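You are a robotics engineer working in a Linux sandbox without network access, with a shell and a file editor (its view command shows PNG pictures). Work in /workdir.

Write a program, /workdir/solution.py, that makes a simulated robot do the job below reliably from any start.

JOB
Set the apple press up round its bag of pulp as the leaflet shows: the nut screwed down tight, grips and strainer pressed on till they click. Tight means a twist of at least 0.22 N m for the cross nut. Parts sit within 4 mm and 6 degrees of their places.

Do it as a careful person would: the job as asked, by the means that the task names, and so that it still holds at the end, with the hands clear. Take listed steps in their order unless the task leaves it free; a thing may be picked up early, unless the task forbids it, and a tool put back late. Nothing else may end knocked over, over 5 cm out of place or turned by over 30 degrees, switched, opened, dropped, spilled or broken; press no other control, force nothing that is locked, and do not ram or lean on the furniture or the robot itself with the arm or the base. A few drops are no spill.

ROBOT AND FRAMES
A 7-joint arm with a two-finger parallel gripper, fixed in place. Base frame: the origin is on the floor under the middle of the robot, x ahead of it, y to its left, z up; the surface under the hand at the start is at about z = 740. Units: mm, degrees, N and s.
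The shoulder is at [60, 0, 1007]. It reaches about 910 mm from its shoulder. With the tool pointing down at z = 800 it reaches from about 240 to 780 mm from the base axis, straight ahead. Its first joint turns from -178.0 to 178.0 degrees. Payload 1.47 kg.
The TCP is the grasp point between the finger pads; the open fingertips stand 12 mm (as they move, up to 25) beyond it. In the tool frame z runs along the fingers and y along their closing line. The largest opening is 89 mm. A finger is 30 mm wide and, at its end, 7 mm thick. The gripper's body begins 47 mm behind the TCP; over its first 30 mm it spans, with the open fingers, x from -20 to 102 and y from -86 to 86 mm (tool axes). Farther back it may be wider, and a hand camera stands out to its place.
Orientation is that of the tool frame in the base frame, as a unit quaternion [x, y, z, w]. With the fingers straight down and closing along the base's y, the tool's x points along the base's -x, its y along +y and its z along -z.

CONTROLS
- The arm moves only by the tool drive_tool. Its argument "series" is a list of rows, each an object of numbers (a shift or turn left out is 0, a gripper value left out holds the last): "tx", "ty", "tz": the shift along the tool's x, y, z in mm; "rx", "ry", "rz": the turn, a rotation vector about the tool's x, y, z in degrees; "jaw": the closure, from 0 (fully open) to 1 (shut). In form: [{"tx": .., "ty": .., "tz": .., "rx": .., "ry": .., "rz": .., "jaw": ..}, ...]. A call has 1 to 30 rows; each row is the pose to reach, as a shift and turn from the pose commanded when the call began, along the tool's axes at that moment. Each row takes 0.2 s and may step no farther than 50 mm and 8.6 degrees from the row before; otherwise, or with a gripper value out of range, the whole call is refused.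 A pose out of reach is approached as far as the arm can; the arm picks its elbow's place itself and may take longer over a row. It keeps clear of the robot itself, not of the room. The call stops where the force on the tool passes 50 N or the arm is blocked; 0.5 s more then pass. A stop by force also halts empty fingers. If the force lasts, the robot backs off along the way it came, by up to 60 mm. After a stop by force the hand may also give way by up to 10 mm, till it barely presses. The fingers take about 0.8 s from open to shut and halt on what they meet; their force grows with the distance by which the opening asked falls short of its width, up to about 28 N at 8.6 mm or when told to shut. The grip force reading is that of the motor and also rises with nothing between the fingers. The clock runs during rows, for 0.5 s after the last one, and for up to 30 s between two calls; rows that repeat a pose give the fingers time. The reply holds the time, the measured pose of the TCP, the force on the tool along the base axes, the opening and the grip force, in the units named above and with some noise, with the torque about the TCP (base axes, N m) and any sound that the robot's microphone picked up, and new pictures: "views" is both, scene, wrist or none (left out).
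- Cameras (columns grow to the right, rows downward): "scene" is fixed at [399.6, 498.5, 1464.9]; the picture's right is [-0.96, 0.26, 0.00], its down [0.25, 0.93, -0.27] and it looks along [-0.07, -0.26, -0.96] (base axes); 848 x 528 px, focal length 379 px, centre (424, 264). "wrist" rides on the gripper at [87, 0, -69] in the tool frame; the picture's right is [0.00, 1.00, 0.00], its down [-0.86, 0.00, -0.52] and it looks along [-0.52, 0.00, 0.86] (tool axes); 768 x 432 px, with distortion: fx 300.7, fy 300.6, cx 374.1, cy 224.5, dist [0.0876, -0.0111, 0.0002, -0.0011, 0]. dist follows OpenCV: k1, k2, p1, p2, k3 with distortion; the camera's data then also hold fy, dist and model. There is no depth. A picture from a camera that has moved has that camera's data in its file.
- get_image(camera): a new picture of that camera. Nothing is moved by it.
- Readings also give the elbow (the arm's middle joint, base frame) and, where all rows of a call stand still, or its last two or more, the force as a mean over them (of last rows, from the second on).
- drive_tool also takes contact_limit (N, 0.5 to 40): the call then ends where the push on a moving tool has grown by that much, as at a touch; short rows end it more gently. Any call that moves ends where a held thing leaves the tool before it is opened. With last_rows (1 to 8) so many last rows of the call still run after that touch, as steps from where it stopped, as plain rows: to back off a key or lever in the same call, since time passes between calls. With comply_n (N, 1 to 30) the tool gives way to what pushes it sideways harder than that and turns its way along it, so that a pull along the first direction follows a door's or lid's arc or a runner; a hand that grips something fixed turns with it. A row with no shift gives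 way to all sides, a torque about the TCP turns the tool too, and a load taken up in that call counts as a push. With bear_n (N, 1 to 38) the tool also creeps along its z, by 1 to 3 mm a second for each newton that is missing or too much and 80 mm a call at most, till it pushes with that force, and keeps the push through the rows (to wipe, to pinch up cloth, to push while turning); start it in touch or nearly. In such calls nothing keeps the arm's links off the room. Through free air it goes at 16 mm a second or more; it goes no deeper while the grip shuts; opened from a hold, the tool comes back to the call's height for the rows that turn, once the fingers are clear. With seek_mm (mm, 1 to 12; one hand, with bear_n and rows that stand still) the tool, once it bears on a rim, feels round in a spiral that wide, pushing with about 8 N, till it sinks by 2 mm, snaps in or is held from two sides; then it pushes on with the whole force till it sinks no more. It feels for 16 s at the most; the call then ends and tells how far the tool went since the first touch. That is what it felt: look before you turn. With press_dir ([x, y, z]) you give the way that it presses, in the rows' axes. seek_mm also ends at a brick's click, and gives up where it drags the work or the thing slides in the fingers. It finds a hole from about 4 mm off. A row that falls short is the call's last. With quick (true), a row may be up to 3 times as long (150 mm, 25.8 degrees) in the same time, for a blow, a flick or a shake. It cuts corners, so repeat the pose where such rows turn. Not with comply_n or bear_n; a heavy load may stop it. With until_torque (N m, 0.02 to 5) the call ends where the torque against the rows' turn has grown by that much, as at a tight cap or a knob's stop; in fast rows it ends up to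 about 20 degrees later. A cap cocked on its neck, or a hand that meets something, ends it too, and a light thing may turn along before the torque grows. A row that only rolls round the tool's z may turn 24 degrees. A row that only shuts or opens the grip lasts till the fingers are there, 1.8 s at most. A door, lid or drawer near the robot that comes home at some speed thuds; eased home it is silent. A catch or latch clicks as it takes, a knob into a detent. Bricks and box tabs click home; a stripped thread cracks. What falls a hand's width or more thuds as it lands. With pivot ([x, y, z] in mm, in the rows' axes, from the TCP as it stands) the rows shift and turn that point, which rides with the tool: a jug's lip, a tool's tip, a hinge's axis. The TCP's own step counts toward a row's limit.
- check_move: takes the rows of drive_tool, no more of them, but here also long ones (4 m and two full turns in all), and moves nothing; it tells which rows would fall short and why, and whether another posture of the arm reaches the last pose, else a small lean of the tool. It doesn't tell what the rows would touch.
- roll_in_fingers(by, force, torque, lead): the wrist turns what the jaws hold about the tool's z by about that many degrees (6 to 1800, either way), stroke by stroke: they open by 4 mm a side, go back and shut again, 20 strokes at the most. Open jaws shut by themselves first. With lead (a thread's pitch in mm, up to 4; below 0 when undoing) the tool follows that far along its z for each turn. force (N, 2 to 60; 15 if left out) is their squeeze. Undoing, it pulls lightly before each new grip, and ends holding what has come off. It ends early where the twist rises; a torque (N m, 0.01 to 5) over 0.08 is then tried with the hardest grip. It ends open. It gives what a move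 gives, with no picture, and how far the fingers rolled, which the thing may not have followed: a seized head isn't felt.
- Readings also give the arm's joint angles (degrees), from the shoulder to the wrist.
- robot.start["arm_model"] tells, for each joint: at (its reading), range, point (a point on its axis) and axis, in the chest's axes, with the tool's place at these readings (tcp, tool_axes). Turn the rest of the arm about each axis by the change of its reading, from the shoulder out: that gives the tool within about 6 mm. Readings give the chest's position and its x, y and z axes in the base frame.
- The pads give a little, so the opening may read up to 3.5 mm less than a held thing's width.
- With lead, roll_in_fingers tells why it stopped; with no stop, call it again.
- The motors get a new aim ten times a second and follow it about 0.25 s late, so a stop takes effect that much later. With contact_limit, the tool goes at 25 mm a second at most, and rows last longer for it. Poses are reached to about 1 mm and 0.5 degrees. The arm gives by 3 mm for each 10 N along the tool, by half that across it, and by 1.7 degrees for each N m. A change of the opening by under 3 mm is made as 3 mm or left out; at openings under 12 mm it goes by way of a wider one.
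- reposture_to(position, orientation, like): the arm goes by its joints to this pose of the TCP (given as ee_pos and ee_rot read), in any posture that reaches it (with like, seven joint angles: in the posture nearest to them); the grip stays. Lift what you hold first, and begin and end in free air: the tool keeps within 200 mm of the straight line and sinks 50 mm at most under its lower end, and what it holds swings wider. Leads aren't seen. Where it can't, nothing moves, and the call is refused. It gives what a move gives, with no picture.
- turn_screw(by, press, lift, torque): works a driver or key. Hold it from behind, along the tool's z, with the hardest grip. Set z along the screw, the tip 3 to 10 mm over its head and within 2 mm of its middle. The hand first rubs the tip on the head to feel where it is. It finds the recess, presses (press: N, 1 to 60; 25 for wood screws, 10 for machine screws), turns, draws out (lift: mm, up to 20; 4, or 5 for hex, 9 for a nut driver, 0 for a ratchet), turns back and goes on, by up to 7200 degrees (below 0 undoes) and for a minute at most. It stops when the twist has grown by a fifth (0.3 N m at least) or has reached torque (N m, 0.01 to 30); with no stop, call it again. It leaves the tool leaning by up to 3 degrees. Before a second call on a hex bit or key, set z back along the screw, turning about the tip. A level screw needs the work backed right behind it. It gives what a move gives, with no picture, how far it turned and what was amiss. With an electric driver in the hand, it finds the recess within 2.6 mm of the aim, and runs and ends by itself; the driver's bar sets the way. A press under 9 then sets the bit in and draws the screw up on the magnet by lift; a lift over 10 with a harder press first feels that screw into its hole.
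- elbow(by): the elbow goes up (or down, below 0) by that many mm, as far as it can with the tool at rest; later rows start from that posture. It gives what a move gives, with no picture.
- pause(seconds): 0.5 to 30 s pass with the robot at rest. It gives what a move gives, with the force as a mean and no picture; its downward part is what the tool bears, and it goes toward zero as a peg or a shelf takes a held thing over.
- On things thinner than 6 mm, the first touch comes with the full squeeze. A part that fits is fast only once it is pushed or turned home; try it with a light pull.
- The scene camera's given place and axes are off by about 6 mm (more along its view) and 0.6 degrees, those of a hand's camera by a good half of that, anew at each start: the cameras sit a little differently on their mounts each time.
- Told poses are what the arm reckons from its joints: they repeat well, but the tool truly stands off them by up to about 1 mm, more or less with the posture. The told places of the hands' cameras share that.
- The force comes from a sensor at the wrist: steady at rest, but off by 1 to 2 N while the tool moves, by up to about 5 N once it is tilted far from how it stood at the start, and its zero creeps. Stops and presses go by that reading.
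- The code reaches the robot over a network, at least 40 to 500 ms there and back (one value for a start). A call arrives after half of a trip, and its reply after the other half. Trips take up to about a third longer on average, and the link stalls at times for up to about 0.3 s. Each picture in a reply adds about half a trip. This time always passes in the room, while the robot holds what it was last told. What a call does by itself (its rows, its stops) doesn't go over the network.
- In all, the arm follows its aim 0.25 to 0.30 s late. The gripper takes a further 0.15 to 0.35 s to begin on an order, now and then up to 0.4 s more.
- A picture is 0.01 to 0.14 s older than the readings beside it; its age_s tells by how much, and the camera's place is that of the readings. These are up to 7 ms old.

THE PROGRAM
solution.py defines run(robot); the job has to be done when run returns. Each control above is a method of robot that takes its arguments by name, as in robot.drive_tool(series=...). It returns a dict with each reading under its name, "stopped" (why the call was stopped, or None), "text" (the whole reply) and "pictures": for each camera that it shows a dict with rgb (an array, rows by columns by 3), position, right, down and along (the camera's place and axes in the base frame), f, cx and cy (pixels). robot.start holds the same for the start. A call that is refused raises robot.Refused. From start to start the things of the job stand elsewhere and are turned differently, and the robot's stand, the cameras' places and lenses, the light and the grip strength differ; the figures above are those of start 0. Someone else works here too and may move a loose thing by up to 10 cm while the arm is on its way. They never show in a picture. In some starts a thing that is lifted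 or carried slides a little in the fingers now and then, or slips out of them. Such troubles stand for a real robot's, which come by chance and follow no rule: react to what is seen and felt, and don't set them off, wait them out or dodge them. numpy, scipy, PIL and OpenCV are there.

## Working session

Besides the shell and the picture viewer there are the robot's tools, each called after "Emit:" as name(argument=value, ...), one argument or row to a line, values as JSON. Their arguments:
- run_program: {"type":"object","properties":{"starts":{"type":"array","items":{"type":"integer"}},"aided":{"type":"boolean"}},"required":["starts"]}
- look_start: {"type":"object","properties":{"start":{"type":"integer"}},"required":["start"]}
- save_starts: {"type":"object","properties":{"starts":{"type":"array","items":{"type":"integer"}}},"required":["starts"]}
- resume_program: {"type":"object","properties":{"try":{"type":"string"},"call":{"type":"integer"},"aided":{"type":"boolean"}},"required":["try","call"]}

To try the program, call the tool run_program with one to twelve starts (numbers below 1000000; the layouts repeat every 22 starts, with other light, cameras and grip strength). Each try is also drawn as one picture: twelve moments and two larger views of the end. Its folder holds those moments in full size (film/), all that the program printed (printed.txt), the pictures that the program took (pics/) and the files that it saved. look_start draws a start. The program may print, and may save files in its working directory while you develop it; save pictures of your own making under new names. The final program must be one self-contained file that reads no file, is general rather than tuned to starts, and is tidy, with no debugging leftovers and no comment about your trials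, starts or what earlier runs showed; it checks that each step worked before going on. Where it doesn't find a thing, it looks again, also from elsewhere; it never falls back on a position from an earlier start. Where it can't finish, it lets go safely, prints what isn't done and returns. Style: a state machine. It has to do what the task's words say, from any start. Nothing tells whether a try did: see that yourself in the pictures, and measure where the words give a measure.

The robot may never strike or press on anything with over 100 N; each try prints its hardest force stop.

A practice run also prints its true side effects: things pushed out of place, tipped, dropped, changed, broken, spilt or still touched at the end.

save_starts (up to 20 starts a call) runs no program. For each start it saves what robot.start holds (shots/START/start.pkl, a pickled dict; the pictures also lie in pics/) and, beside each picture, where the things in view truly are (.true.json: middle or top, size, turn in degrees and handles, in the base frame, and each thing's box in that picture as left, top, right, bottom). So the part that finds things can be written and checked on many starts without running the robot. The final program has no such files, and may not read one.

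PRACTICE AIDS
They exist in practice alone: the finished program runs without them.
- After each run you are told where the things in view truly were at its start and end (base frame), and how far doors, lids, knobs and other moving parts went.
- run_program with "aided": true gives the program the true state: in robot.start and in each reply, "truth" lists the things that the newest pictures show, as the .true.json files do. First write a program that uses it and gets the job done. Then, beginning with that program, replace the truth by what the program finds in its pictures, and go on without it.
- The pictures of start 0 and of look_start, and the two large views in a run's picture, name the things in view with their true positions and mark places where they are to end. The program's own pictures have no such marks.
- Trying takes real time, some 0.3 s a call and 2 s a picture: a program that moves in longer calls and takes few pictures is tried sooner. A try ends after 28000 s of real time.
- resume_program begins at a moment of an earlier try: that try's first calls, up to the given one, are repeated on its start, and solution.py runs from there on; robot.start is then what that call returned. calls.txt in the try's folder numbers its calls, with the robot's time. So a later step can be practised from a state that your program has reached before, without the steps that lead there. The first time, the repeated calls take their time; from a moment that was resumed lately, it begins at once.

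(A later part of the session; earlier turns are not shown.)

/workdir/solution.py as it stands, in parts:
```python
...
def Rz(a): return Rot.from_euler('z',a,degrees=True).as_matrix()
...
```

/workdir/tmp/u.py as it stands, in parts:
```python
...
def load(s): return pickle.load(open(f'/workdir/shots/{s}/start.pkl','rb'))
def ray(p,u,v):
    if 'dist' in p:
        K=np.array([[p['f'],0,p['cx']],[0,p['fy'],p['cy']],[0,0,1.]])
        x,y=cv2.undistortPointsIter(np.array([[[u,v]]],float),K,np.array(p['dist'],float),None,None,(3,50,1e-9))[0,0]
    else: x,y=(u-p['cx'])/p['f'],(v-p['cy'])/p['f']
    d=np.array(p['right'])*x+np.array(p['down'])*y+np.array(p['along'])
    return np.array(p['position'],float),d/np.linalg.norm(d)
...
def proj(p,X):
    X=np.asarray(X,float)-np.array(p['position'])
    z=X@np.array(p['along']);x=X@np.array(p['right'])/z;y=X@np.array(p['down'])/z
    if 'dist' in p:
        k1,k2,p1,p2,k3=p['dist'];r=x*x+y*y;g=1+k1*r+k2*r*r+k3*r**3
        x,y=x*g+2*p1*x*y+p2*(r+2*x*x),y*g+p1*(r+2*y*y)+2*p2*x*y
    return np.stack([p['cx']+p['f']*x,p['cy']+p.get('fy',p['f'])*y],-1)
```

View /workdir/tmp/a.png

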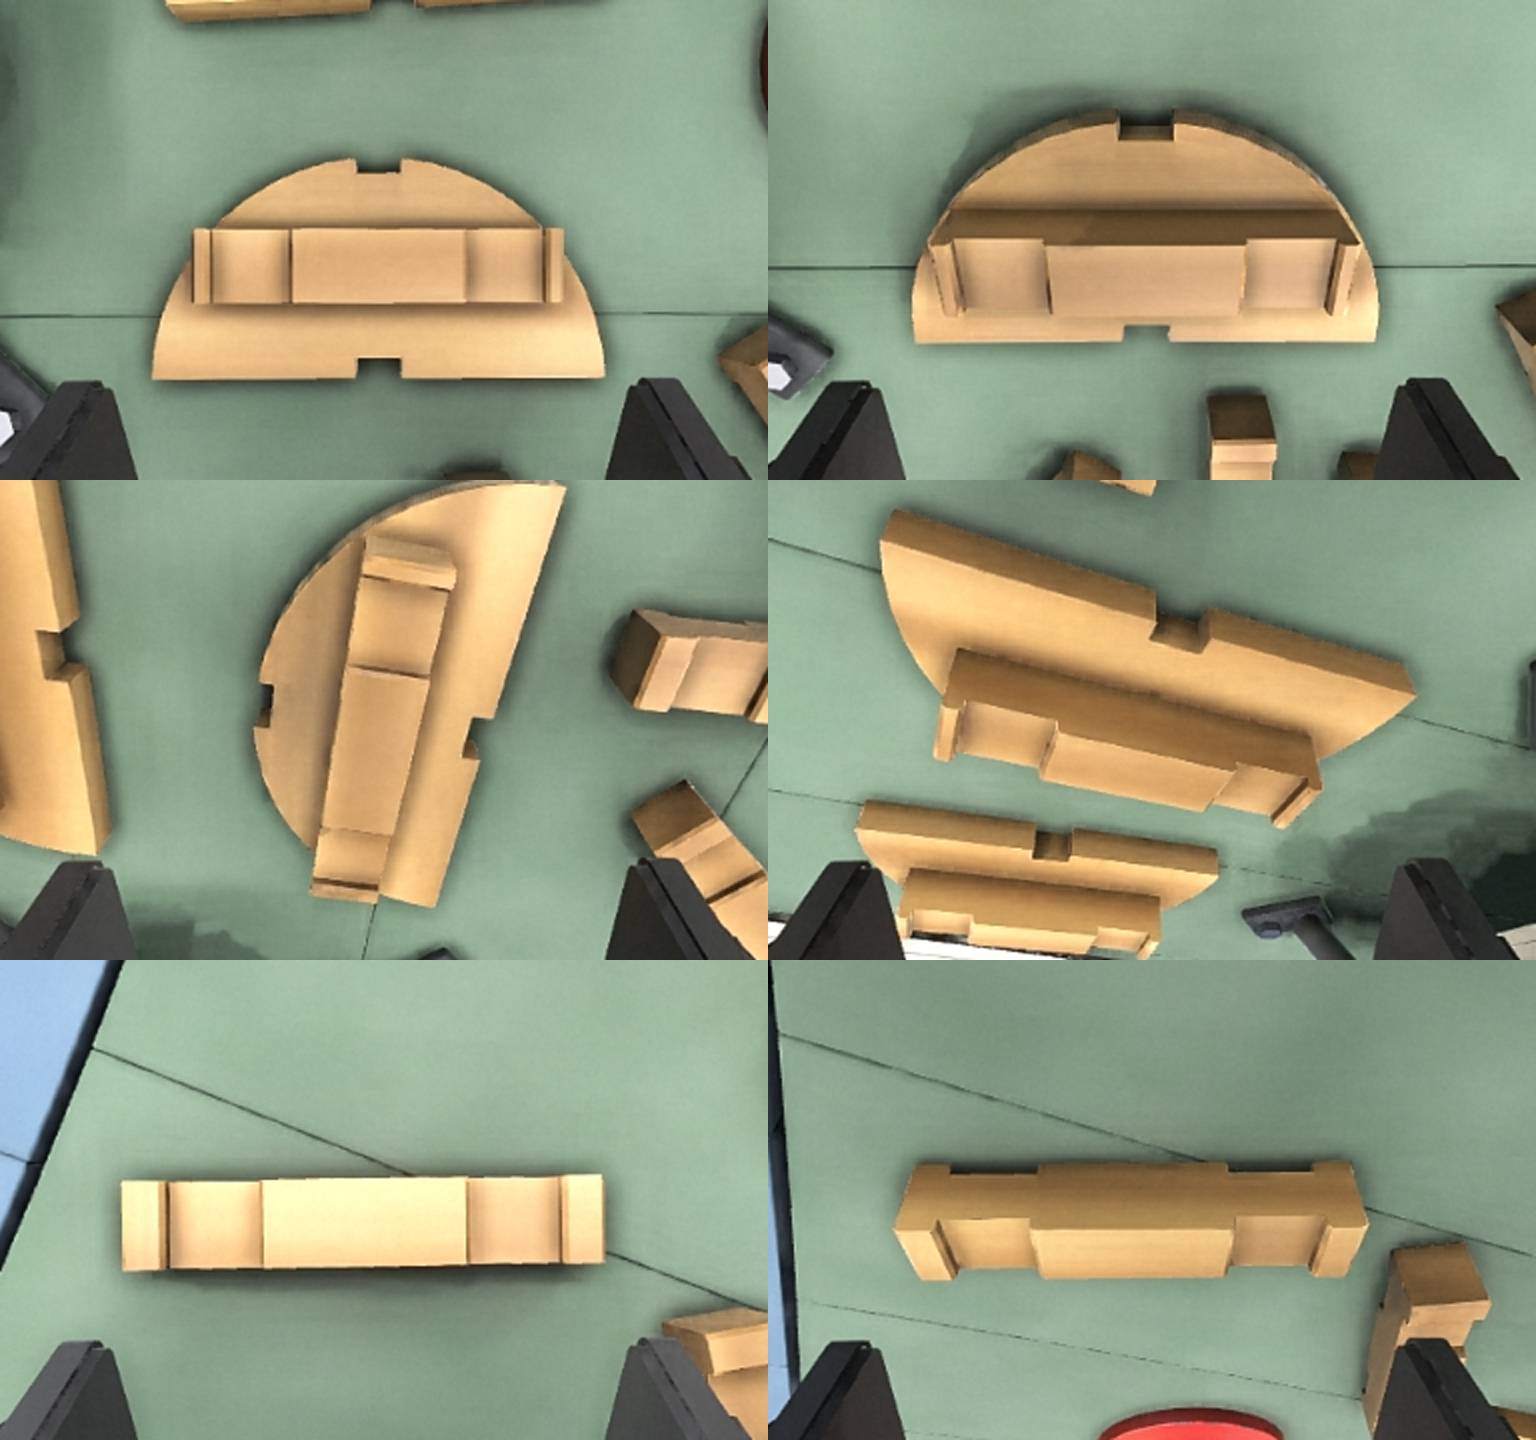

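View /workdir/tmp/b.png

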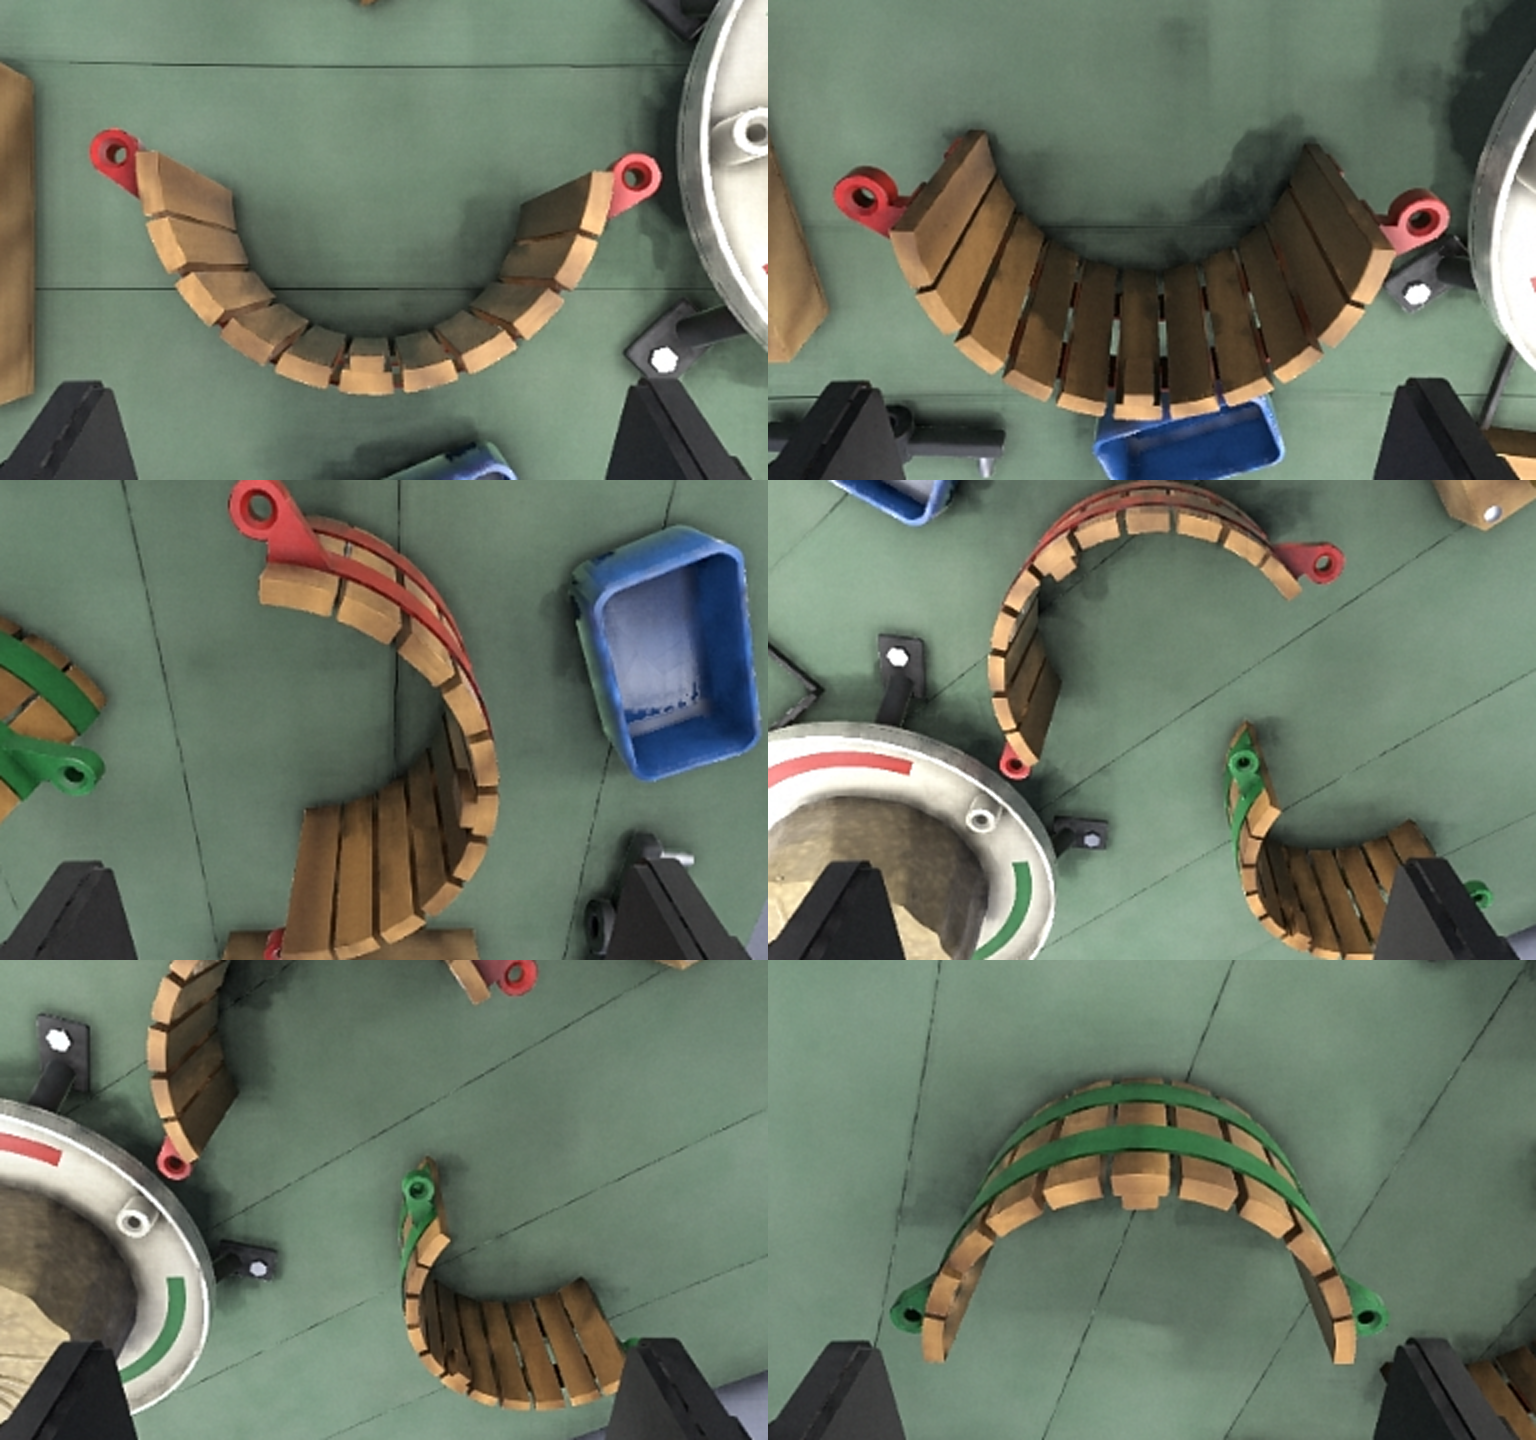

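View /workdir/tmp/c.png

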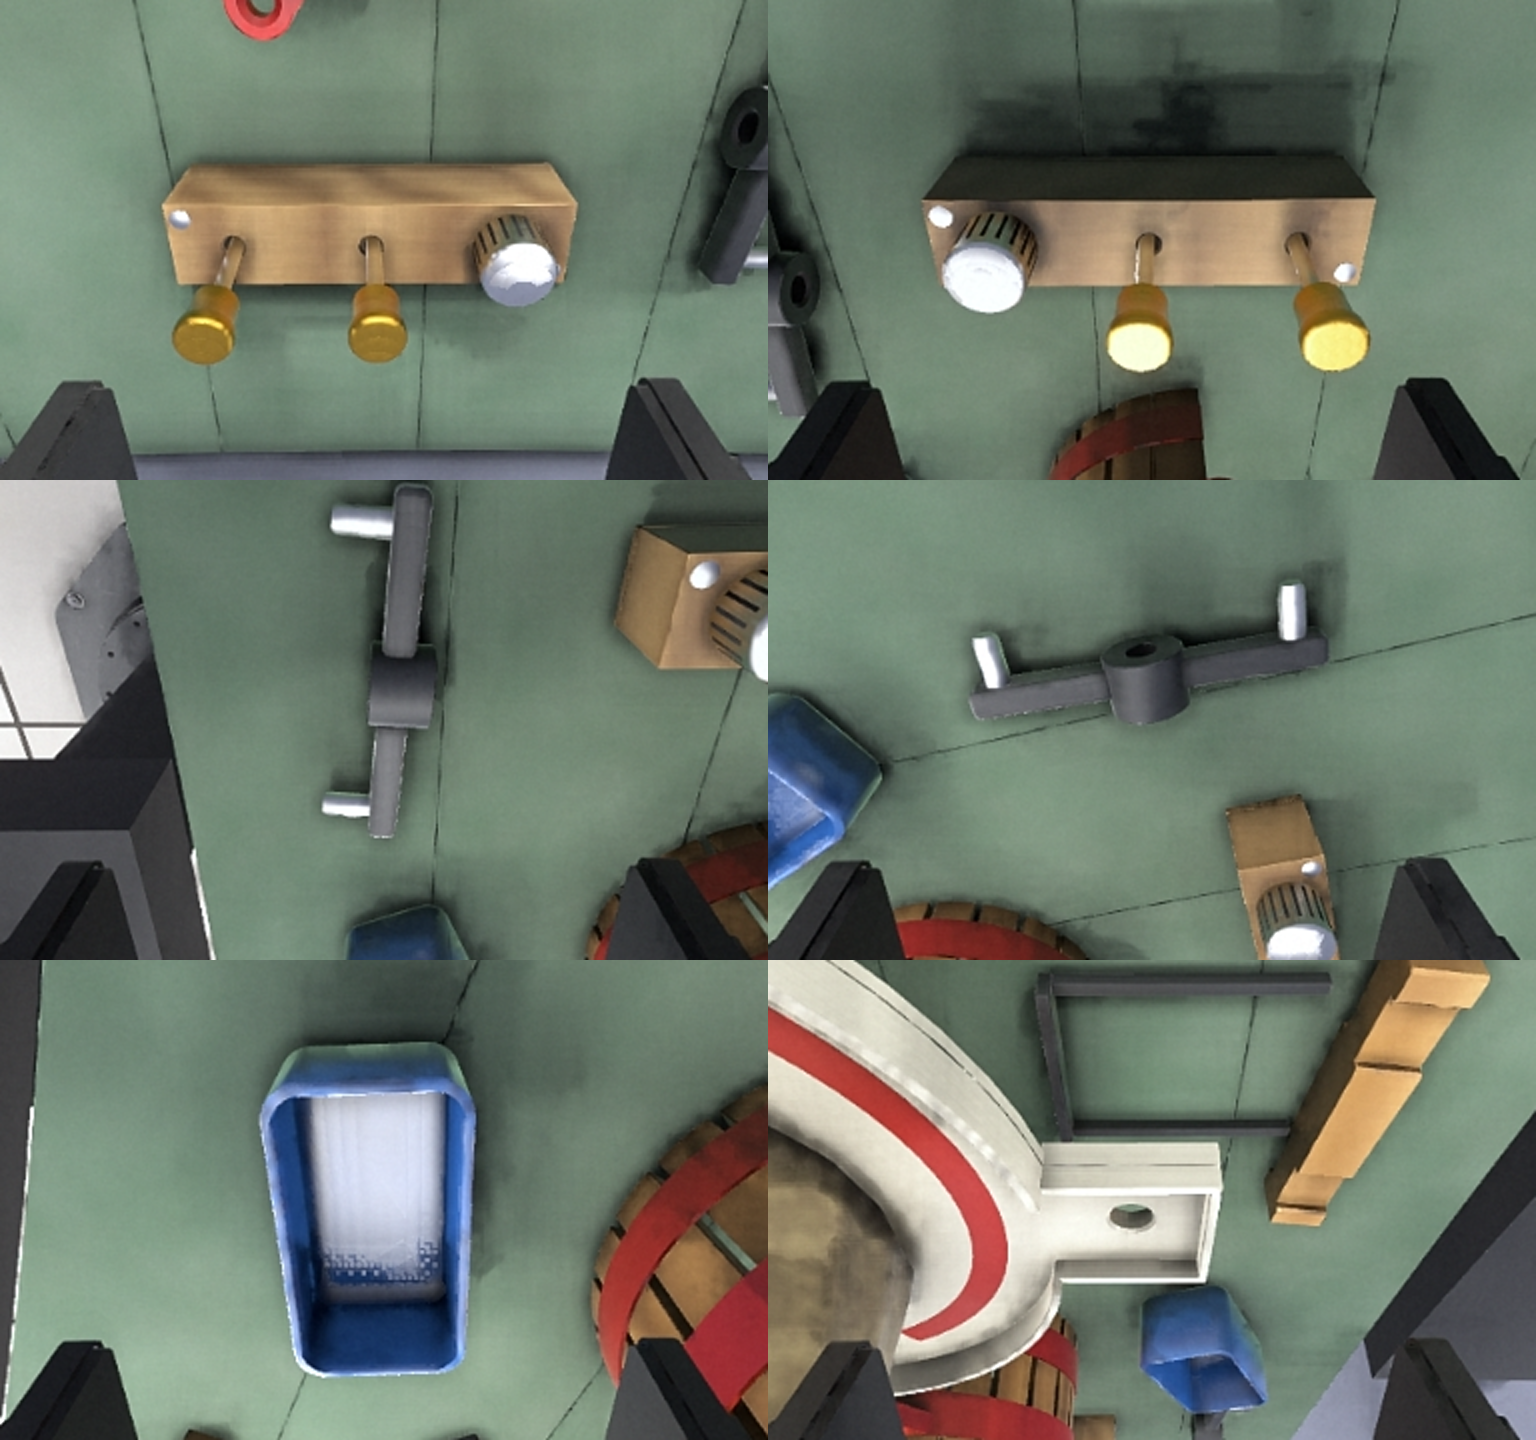

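```bash
cd /workdir
mkdir -p src; cat > src/a_geometry.py <<'E'
"""Sets the apple press up round its bag of pulp, in the leaflet's order.

Lengths are in mm and angles in degrees; a pose is a 4 x 4 matrix in the base frame.
"""
import itertools

import cv2
import numpy as np
from scipy.spatial import ConvexHull
from scipy.spatial.transform import Rotation

BENCH_Z = 740.0


# ---------------------------------------------------------------- poses

def shift(x=0.0, y=0.0, z=0.0):
    T = np.eye(4)
    T[:3, 3] = x, y, z
    return T


def turn(x=0.0, y=0.0, z=0.0):
    """The pose of a rotation vector."""
    T = np.eye(4)
    T[:3, :3] = cv2.Rodrigues(np.radians([x, y, z]))[0]
    return T


def nudge(v):
    return shift(*v[:3]) @ turn(*v[3:6])


def inverse(T):
    out = np.eye(4)
    out[:3, :3] = T[:3, :3].T
    out[:3, 3] = -T[:3, :3].T @ T[:3, 3]
    return out


def apply(T, points):
    return np.asarray(points, float) @ T[:3, :3].T + T[:3, 3]


def as_vector(T):
    """The shift and rotation vector that nudge() turns into T."""
    return np.r_[T[:3, 3], Rotation.from_matrix(T[:3, :3]).as_rotvec(degrees=True)]


def length(v):
    return np.linalg.norm(v, axis=-1)


def unit(v):
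    return v / np.maximum(length(v), 1e-9)[..., None]


def wrap(angle):
    return (angle + 180.0) % 360.0 - 180.0


def bearing(v):
    return np.degrees(np.arctan2(v[1], v[0]))


def angle_between(a, b):
    return np.degrees(np.arccos(np.clip(unit(a) @ unit(b), -1, 1)))


def blend(A, B, share):
    """The pose that share of the way from A to B."""
    return A @ nudge(as_vector(inverse(A) @ B) * share)


# ---------------------------------------------------------------- shapes

def arc(radius, first=0.0, last=360.0, centre=(0.0, 0.0)):
    count = int(np.ceil(abs(last - first) / np.clip(55 / np.sqrt(radius), 5, 20)))
    a = np.radians(np.linspace(first, last, count + 1))
    return np.c_[np.cos(a), np.sin(a)] * radius + centre


def level(outline, z):
    return np.c_[outline, np.full(len(outline), float(z))]


def prism(outline, low, high):
    return np.r_[level(outline, low), level(outline, high)]


def box(xs, ys, zs):
    return np.array(list(itertools.product(xs, ys, zs)), float)


def lathe(*rings, centre=(0.0, 0.0)):
    """A convex turned body from (radius, height) pairs."""
    return np.vstack([level(arc(radius, centre=centre) if k == 0 else
                            (arc(rings[0][0]) * radius / rings[0][0] + centre), z)
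                      for k, (radius, z) in enumerate(rings)])


def sector(inner, outer, first, last, low, high):
    return prism(np.r_[arc(outer, first, last), arc(inner, first, last)[[0, -1]]], low, high)


class Shape:
    """A rigid thing made of convex solids, each (corners, colour), and of marks on its faces,
    each (line, normal).  It knows its edges, what it hides and how far points are from it."""

    def __init__(self, solids, marks=(), step=3.0):
        hulls = [ConvexHull(corners) for corners, _ in solids]
        faces = [np.unique(hull.equations.round(5) + 0.0, axis=0) for hull in hulls]
        self.solids = [(hull.points[hull.vertices], colour) for hull, (_, colour) in zip(hulls, solids)]
        self.planes = np.vstack(faces).astype(np.float32)
        self.firsts = np.cumsum([0] + [len(f) for f in faces[:-1]])
        self.corners = np.vstack([corners for corners, _ in self.solids])
        self.low, self.high = self.corners.min(0), self.corners.max(0)
        self.middle = (self.low + self.high) / 2
        self.radius = length(self.corners - self.middle).max()
        edges = [edge for hull, (_, colour) in zip(hulls, solids) for edge in self._edges(hull, colour)]
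        edges += [(a, b, normal, normal, -1, True) for line, normal in marks for a, b in zip(line, line[1:])]
        self._sample(edges, step)

    @staticmethod
    def _edges(hull, colour):
        for i, (triangle, neighbours) in enumerate(zip(hull.simplices, hull.neighbors)):
            for k, j in enumerate(neighbours):
                one, other = hull.equations[i, :3], hull.equations[j, :3]
                if i < j and one @ other < 0.99995:
                    a, b = hull.points[np.delete(triangle, k)]
                    yield a, b, one, other, colour, one @ other < 0.6

    def _sample(self, edges, step):
        rows = []
        for a, b, one, other, colour, sharp in edges:
            count = max(1, int(round(length(b - a) / step)))
            for share in (np.arange(count) + 0.5) / count:
                rows.append(np.r_[a + (b - a) * share, unit(b - a), one, other, colour, sharp])
        rows = np.array(rows)
        point, one, other = rows[:, 0:3], rows[:, 6:9], rows[:, 9:12]
        cosine = (one * other).sum(1, keepdims=True)
        bare = np.ones(len(rows), bool)
        for normal, away in ((one, other), (other, one)):
            bare &= self.distance(point + 0.2 * normal - 0.3 * unit(away - cosine * normal)) > 0
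        rows = rows[bare]
        self.points, self.tangents = rows[:, 0:3], rows[:, 3:6]
        self.normals = rows[:, 6:12].reshape(-1, 2, 3)
        self.colours, self.sharp = rows[:, 12].astype(int), rows[:, 13] > 0

    def distance(self, points):
        """A lower bound of each point's distance; below 0 inside."""
        height = points.astype(np.float32) @ self.planes[:, :3].T + self.planes[:, 3]
        return np.maximum.reduceat(height, self.firsts, axis=1).min(1)

    def first_hit(self, eye, points):
        """For the rays from the eye through the points: the share of the way at which each
        meets the shape (infinite if it doesn't), and the colour that it meets."""
        height = self.planes[:, :3] @ eye.astype(np.float32) + self.planes[:, 3]
        slope = (points - eye).astype(np.float32) @ self.planes[:, :3].T
        slope[slope == 0] = 1e-9
        share = -height / slope
        enter = np.maximum.reduceat(np.where(slope < 0, share, 0), self.firsts, axis=1)
        leave = np.minimum.reduceat(np.where(slope > 0, share, np.inf), self.firsts, axis=1)
        enter[enter >= leave] = np.inf
        return enter.min(1), np.array([colour for _, colour in self.solids])[enter.argmin(1)]
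E
cat > tmp/ba.py <<'E'
import sys; sys.path[:0]=['/workdir/src','/workdir/tmp']
from a_geometry import *
from u import *
from scipy.optimize import least_squares
import glob,os
P={os.path.basename(f)[:-4]:pickle.load(open(f,'rb')) for f in glob.glob('/workdir/runs/006_start4/*.pkl')+glob.glob('/workdir/runs/005_start4/press*.pkl')}
def cor(p,m):
    T=np.eye(4);T[:3]=np.c_[p['right'],p['down'],p['along'],p['position']];T=T@nudge(m)
    q=dict(p);q['right'],q['down'],q['along'],q['position']=T[:3].T;return q
def c(n,u,v): return (n,184+((u%768)+.5)/2-.5,90+((v%480)+.5)/2-.5)
if __name__=='__main__':
  tr=[[c('half0',152,380),c('half1',914,343),c('half2',436,907),c('half4',1416,696)],
  [c('half0',605,378),c('half1',1378,341),c('half2',566,487),c('half4',880,541)],
  [c('half0',292,229),c('half1',1047,246),c('half2',327,826),c('half4',1208,811)],
  [c('half0',466,229),c('half1',1246,246),c('half2',352,671),c('half4',1043,779)],
  [c('half0',292,302),c('half1',1053,315),c('half2',391,834),c('half4',1233,771)],
  [c('half0',466,302),c('half1',1239,315),c('half2',428,680),c('half4',1057,735)],
  [c('block0',121,1181),c('block2',894,1230)],[c('block0',603,1175),c('block2',1368,1225)],
  [c('rack0',162,205),c('rack3',1361,286)],[c('rack0',577,203),c('rack3',943,286)],[c('rack0',177,284),c('rack3',1376,199)],[c('rack0',563,283),c('rack3',921,200)],
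  [c('red0',114,152),c('red1',860,196)],[c('red0',638,176),c('red1',1424,217),c('red2',257,507)]]
  def f(m,show=False):
    r=[]
    for t in tr:
        ob=[(cor(P[n],m),u,v) for n,u,v in t]
        A=np.zeros((3,3));b=np.zeros(3)
        for p,u,v in ob:
            o,d=ray(p,u,v);M=np.eye(3)-np.outer(d,d);A+=M;b+=M@o
        X=np.linalg.solve(A,b); e=[proj(p,X)-(u,v) for p,u,v in ob]; r+=list(np.ravel(e))
        if show: print(X.round(1),np.abs(e).max().round(1))
    return np.r_[r,m[:3]/6,m[3:]/.7]
  m=least_squares(f,np.zeros(6),loss='soft_l1').x;print(m.round(2));f(m,True)
E
python3 tmp/ba.py
```

```text
[1.61 2.02 1.1  0.47 0.08 0.63]
[ 403.1 -249.7  752.7] 1.0
[ 401.9 -399.3  752.9] 0.9
[ 449.9 -299.   774.7] 1.4
[ 449.5 -350.6  775. ] 1.3
[ 429.1 -299.2  774.7] 0.8
[ 428.6 -350.8  775.1] 1.2
[ 335.6 -672.4  763.2] 0.2
[ 291.  -561.3  763.2] 0.1
[531.2 313.3 783.2] 0.5
[370.6 314.8 781.5] 0.3
[531.3 349.3 782.8] 0.7
[370.4 351.1 782.2] 0.3
[479.5 238.8 824.9] 0.2
[469.2  38.5 824. ] 1.1
```

```bash
cd /workdir/tmp; cat > rect.py <<'E'
from ba import *
M4=np.array([1.61,2.02,1.1,0.47,0.08,0.63])
def rect(p,T,w,h,W=760,H=470,tick=10,label=''):
    s=min(W/w,H/h)
    u,v=np.meshgrid((np.arange(W)-W/2)/s,-(np.arange(H)-H/2)/s)
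    X=apply(T,np.stack([u,v,0*u],-1)); q=proj(p,X).astype(np.float32)
    im=cv2.remap(p['rgb'][:,:,::-1].copy(),q[...,0],q[...,1],cv2.INTER_CUBIC)
    for a in range(-300,301,tick):
        for b in range(-300,301,tick):
            cv2.circle(im,(int(round(W/2+a*s)),int(round(H/2-b*s))),1,(255,0,255) if a and b else (255,255,0),-1)
        cv2.putText(im,str(a),(int(W/2+a*s)-8,H-4),0,.33,(0,255,255)); cv2.putText(im,str(a),(2,int(H/2-a*s)+3),0,.33,(0,255,255))
    cv2.putText(im,label,(40,15),0,.5,(255,255,255))
    return im
def sheet(f,ims,n=2):
    while len(ims)%n: ims.append(ims[0]*0)
    cv2.imwrite('/workdir/tmp/'+f,np.vstack([np.hstack(ims[i:i+n]) for i in range(0,len(ims),n)]))
if __name__=='__main__':
  Q={k:cor(p,M4) for k,p in P.items()}
  sheet('a.png',[
  rect(Q['red0'],shift(474.3,138.6,845)@turn(z=87.05)@shift(0,40),230,120,label='red top, y+40'),
  rect(Q['nut0'],shift(280,297,757)@turn(z=-94),160,60,label='nut 757'),
  rect(Q['thrust2'],shift(509,-507,740)@turn(z=120)@turn(x=90)@shift(0,10),130,60,label='thrust section z+10'),
  rect(Q['grip0'],shift(599,-518,752)@turn(z=-57),80,60,label='grip'),
  rect(Q['spout3'],shift(484.4-140,-100.5,806),150,90,label='spout 806 x-140'),
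  rect(Q['spout1'],shift(484.4-140,-100.5,745),160,100,label='guide 745 x-140')])
E
python3 rect.py
```

```text
(no output)
```

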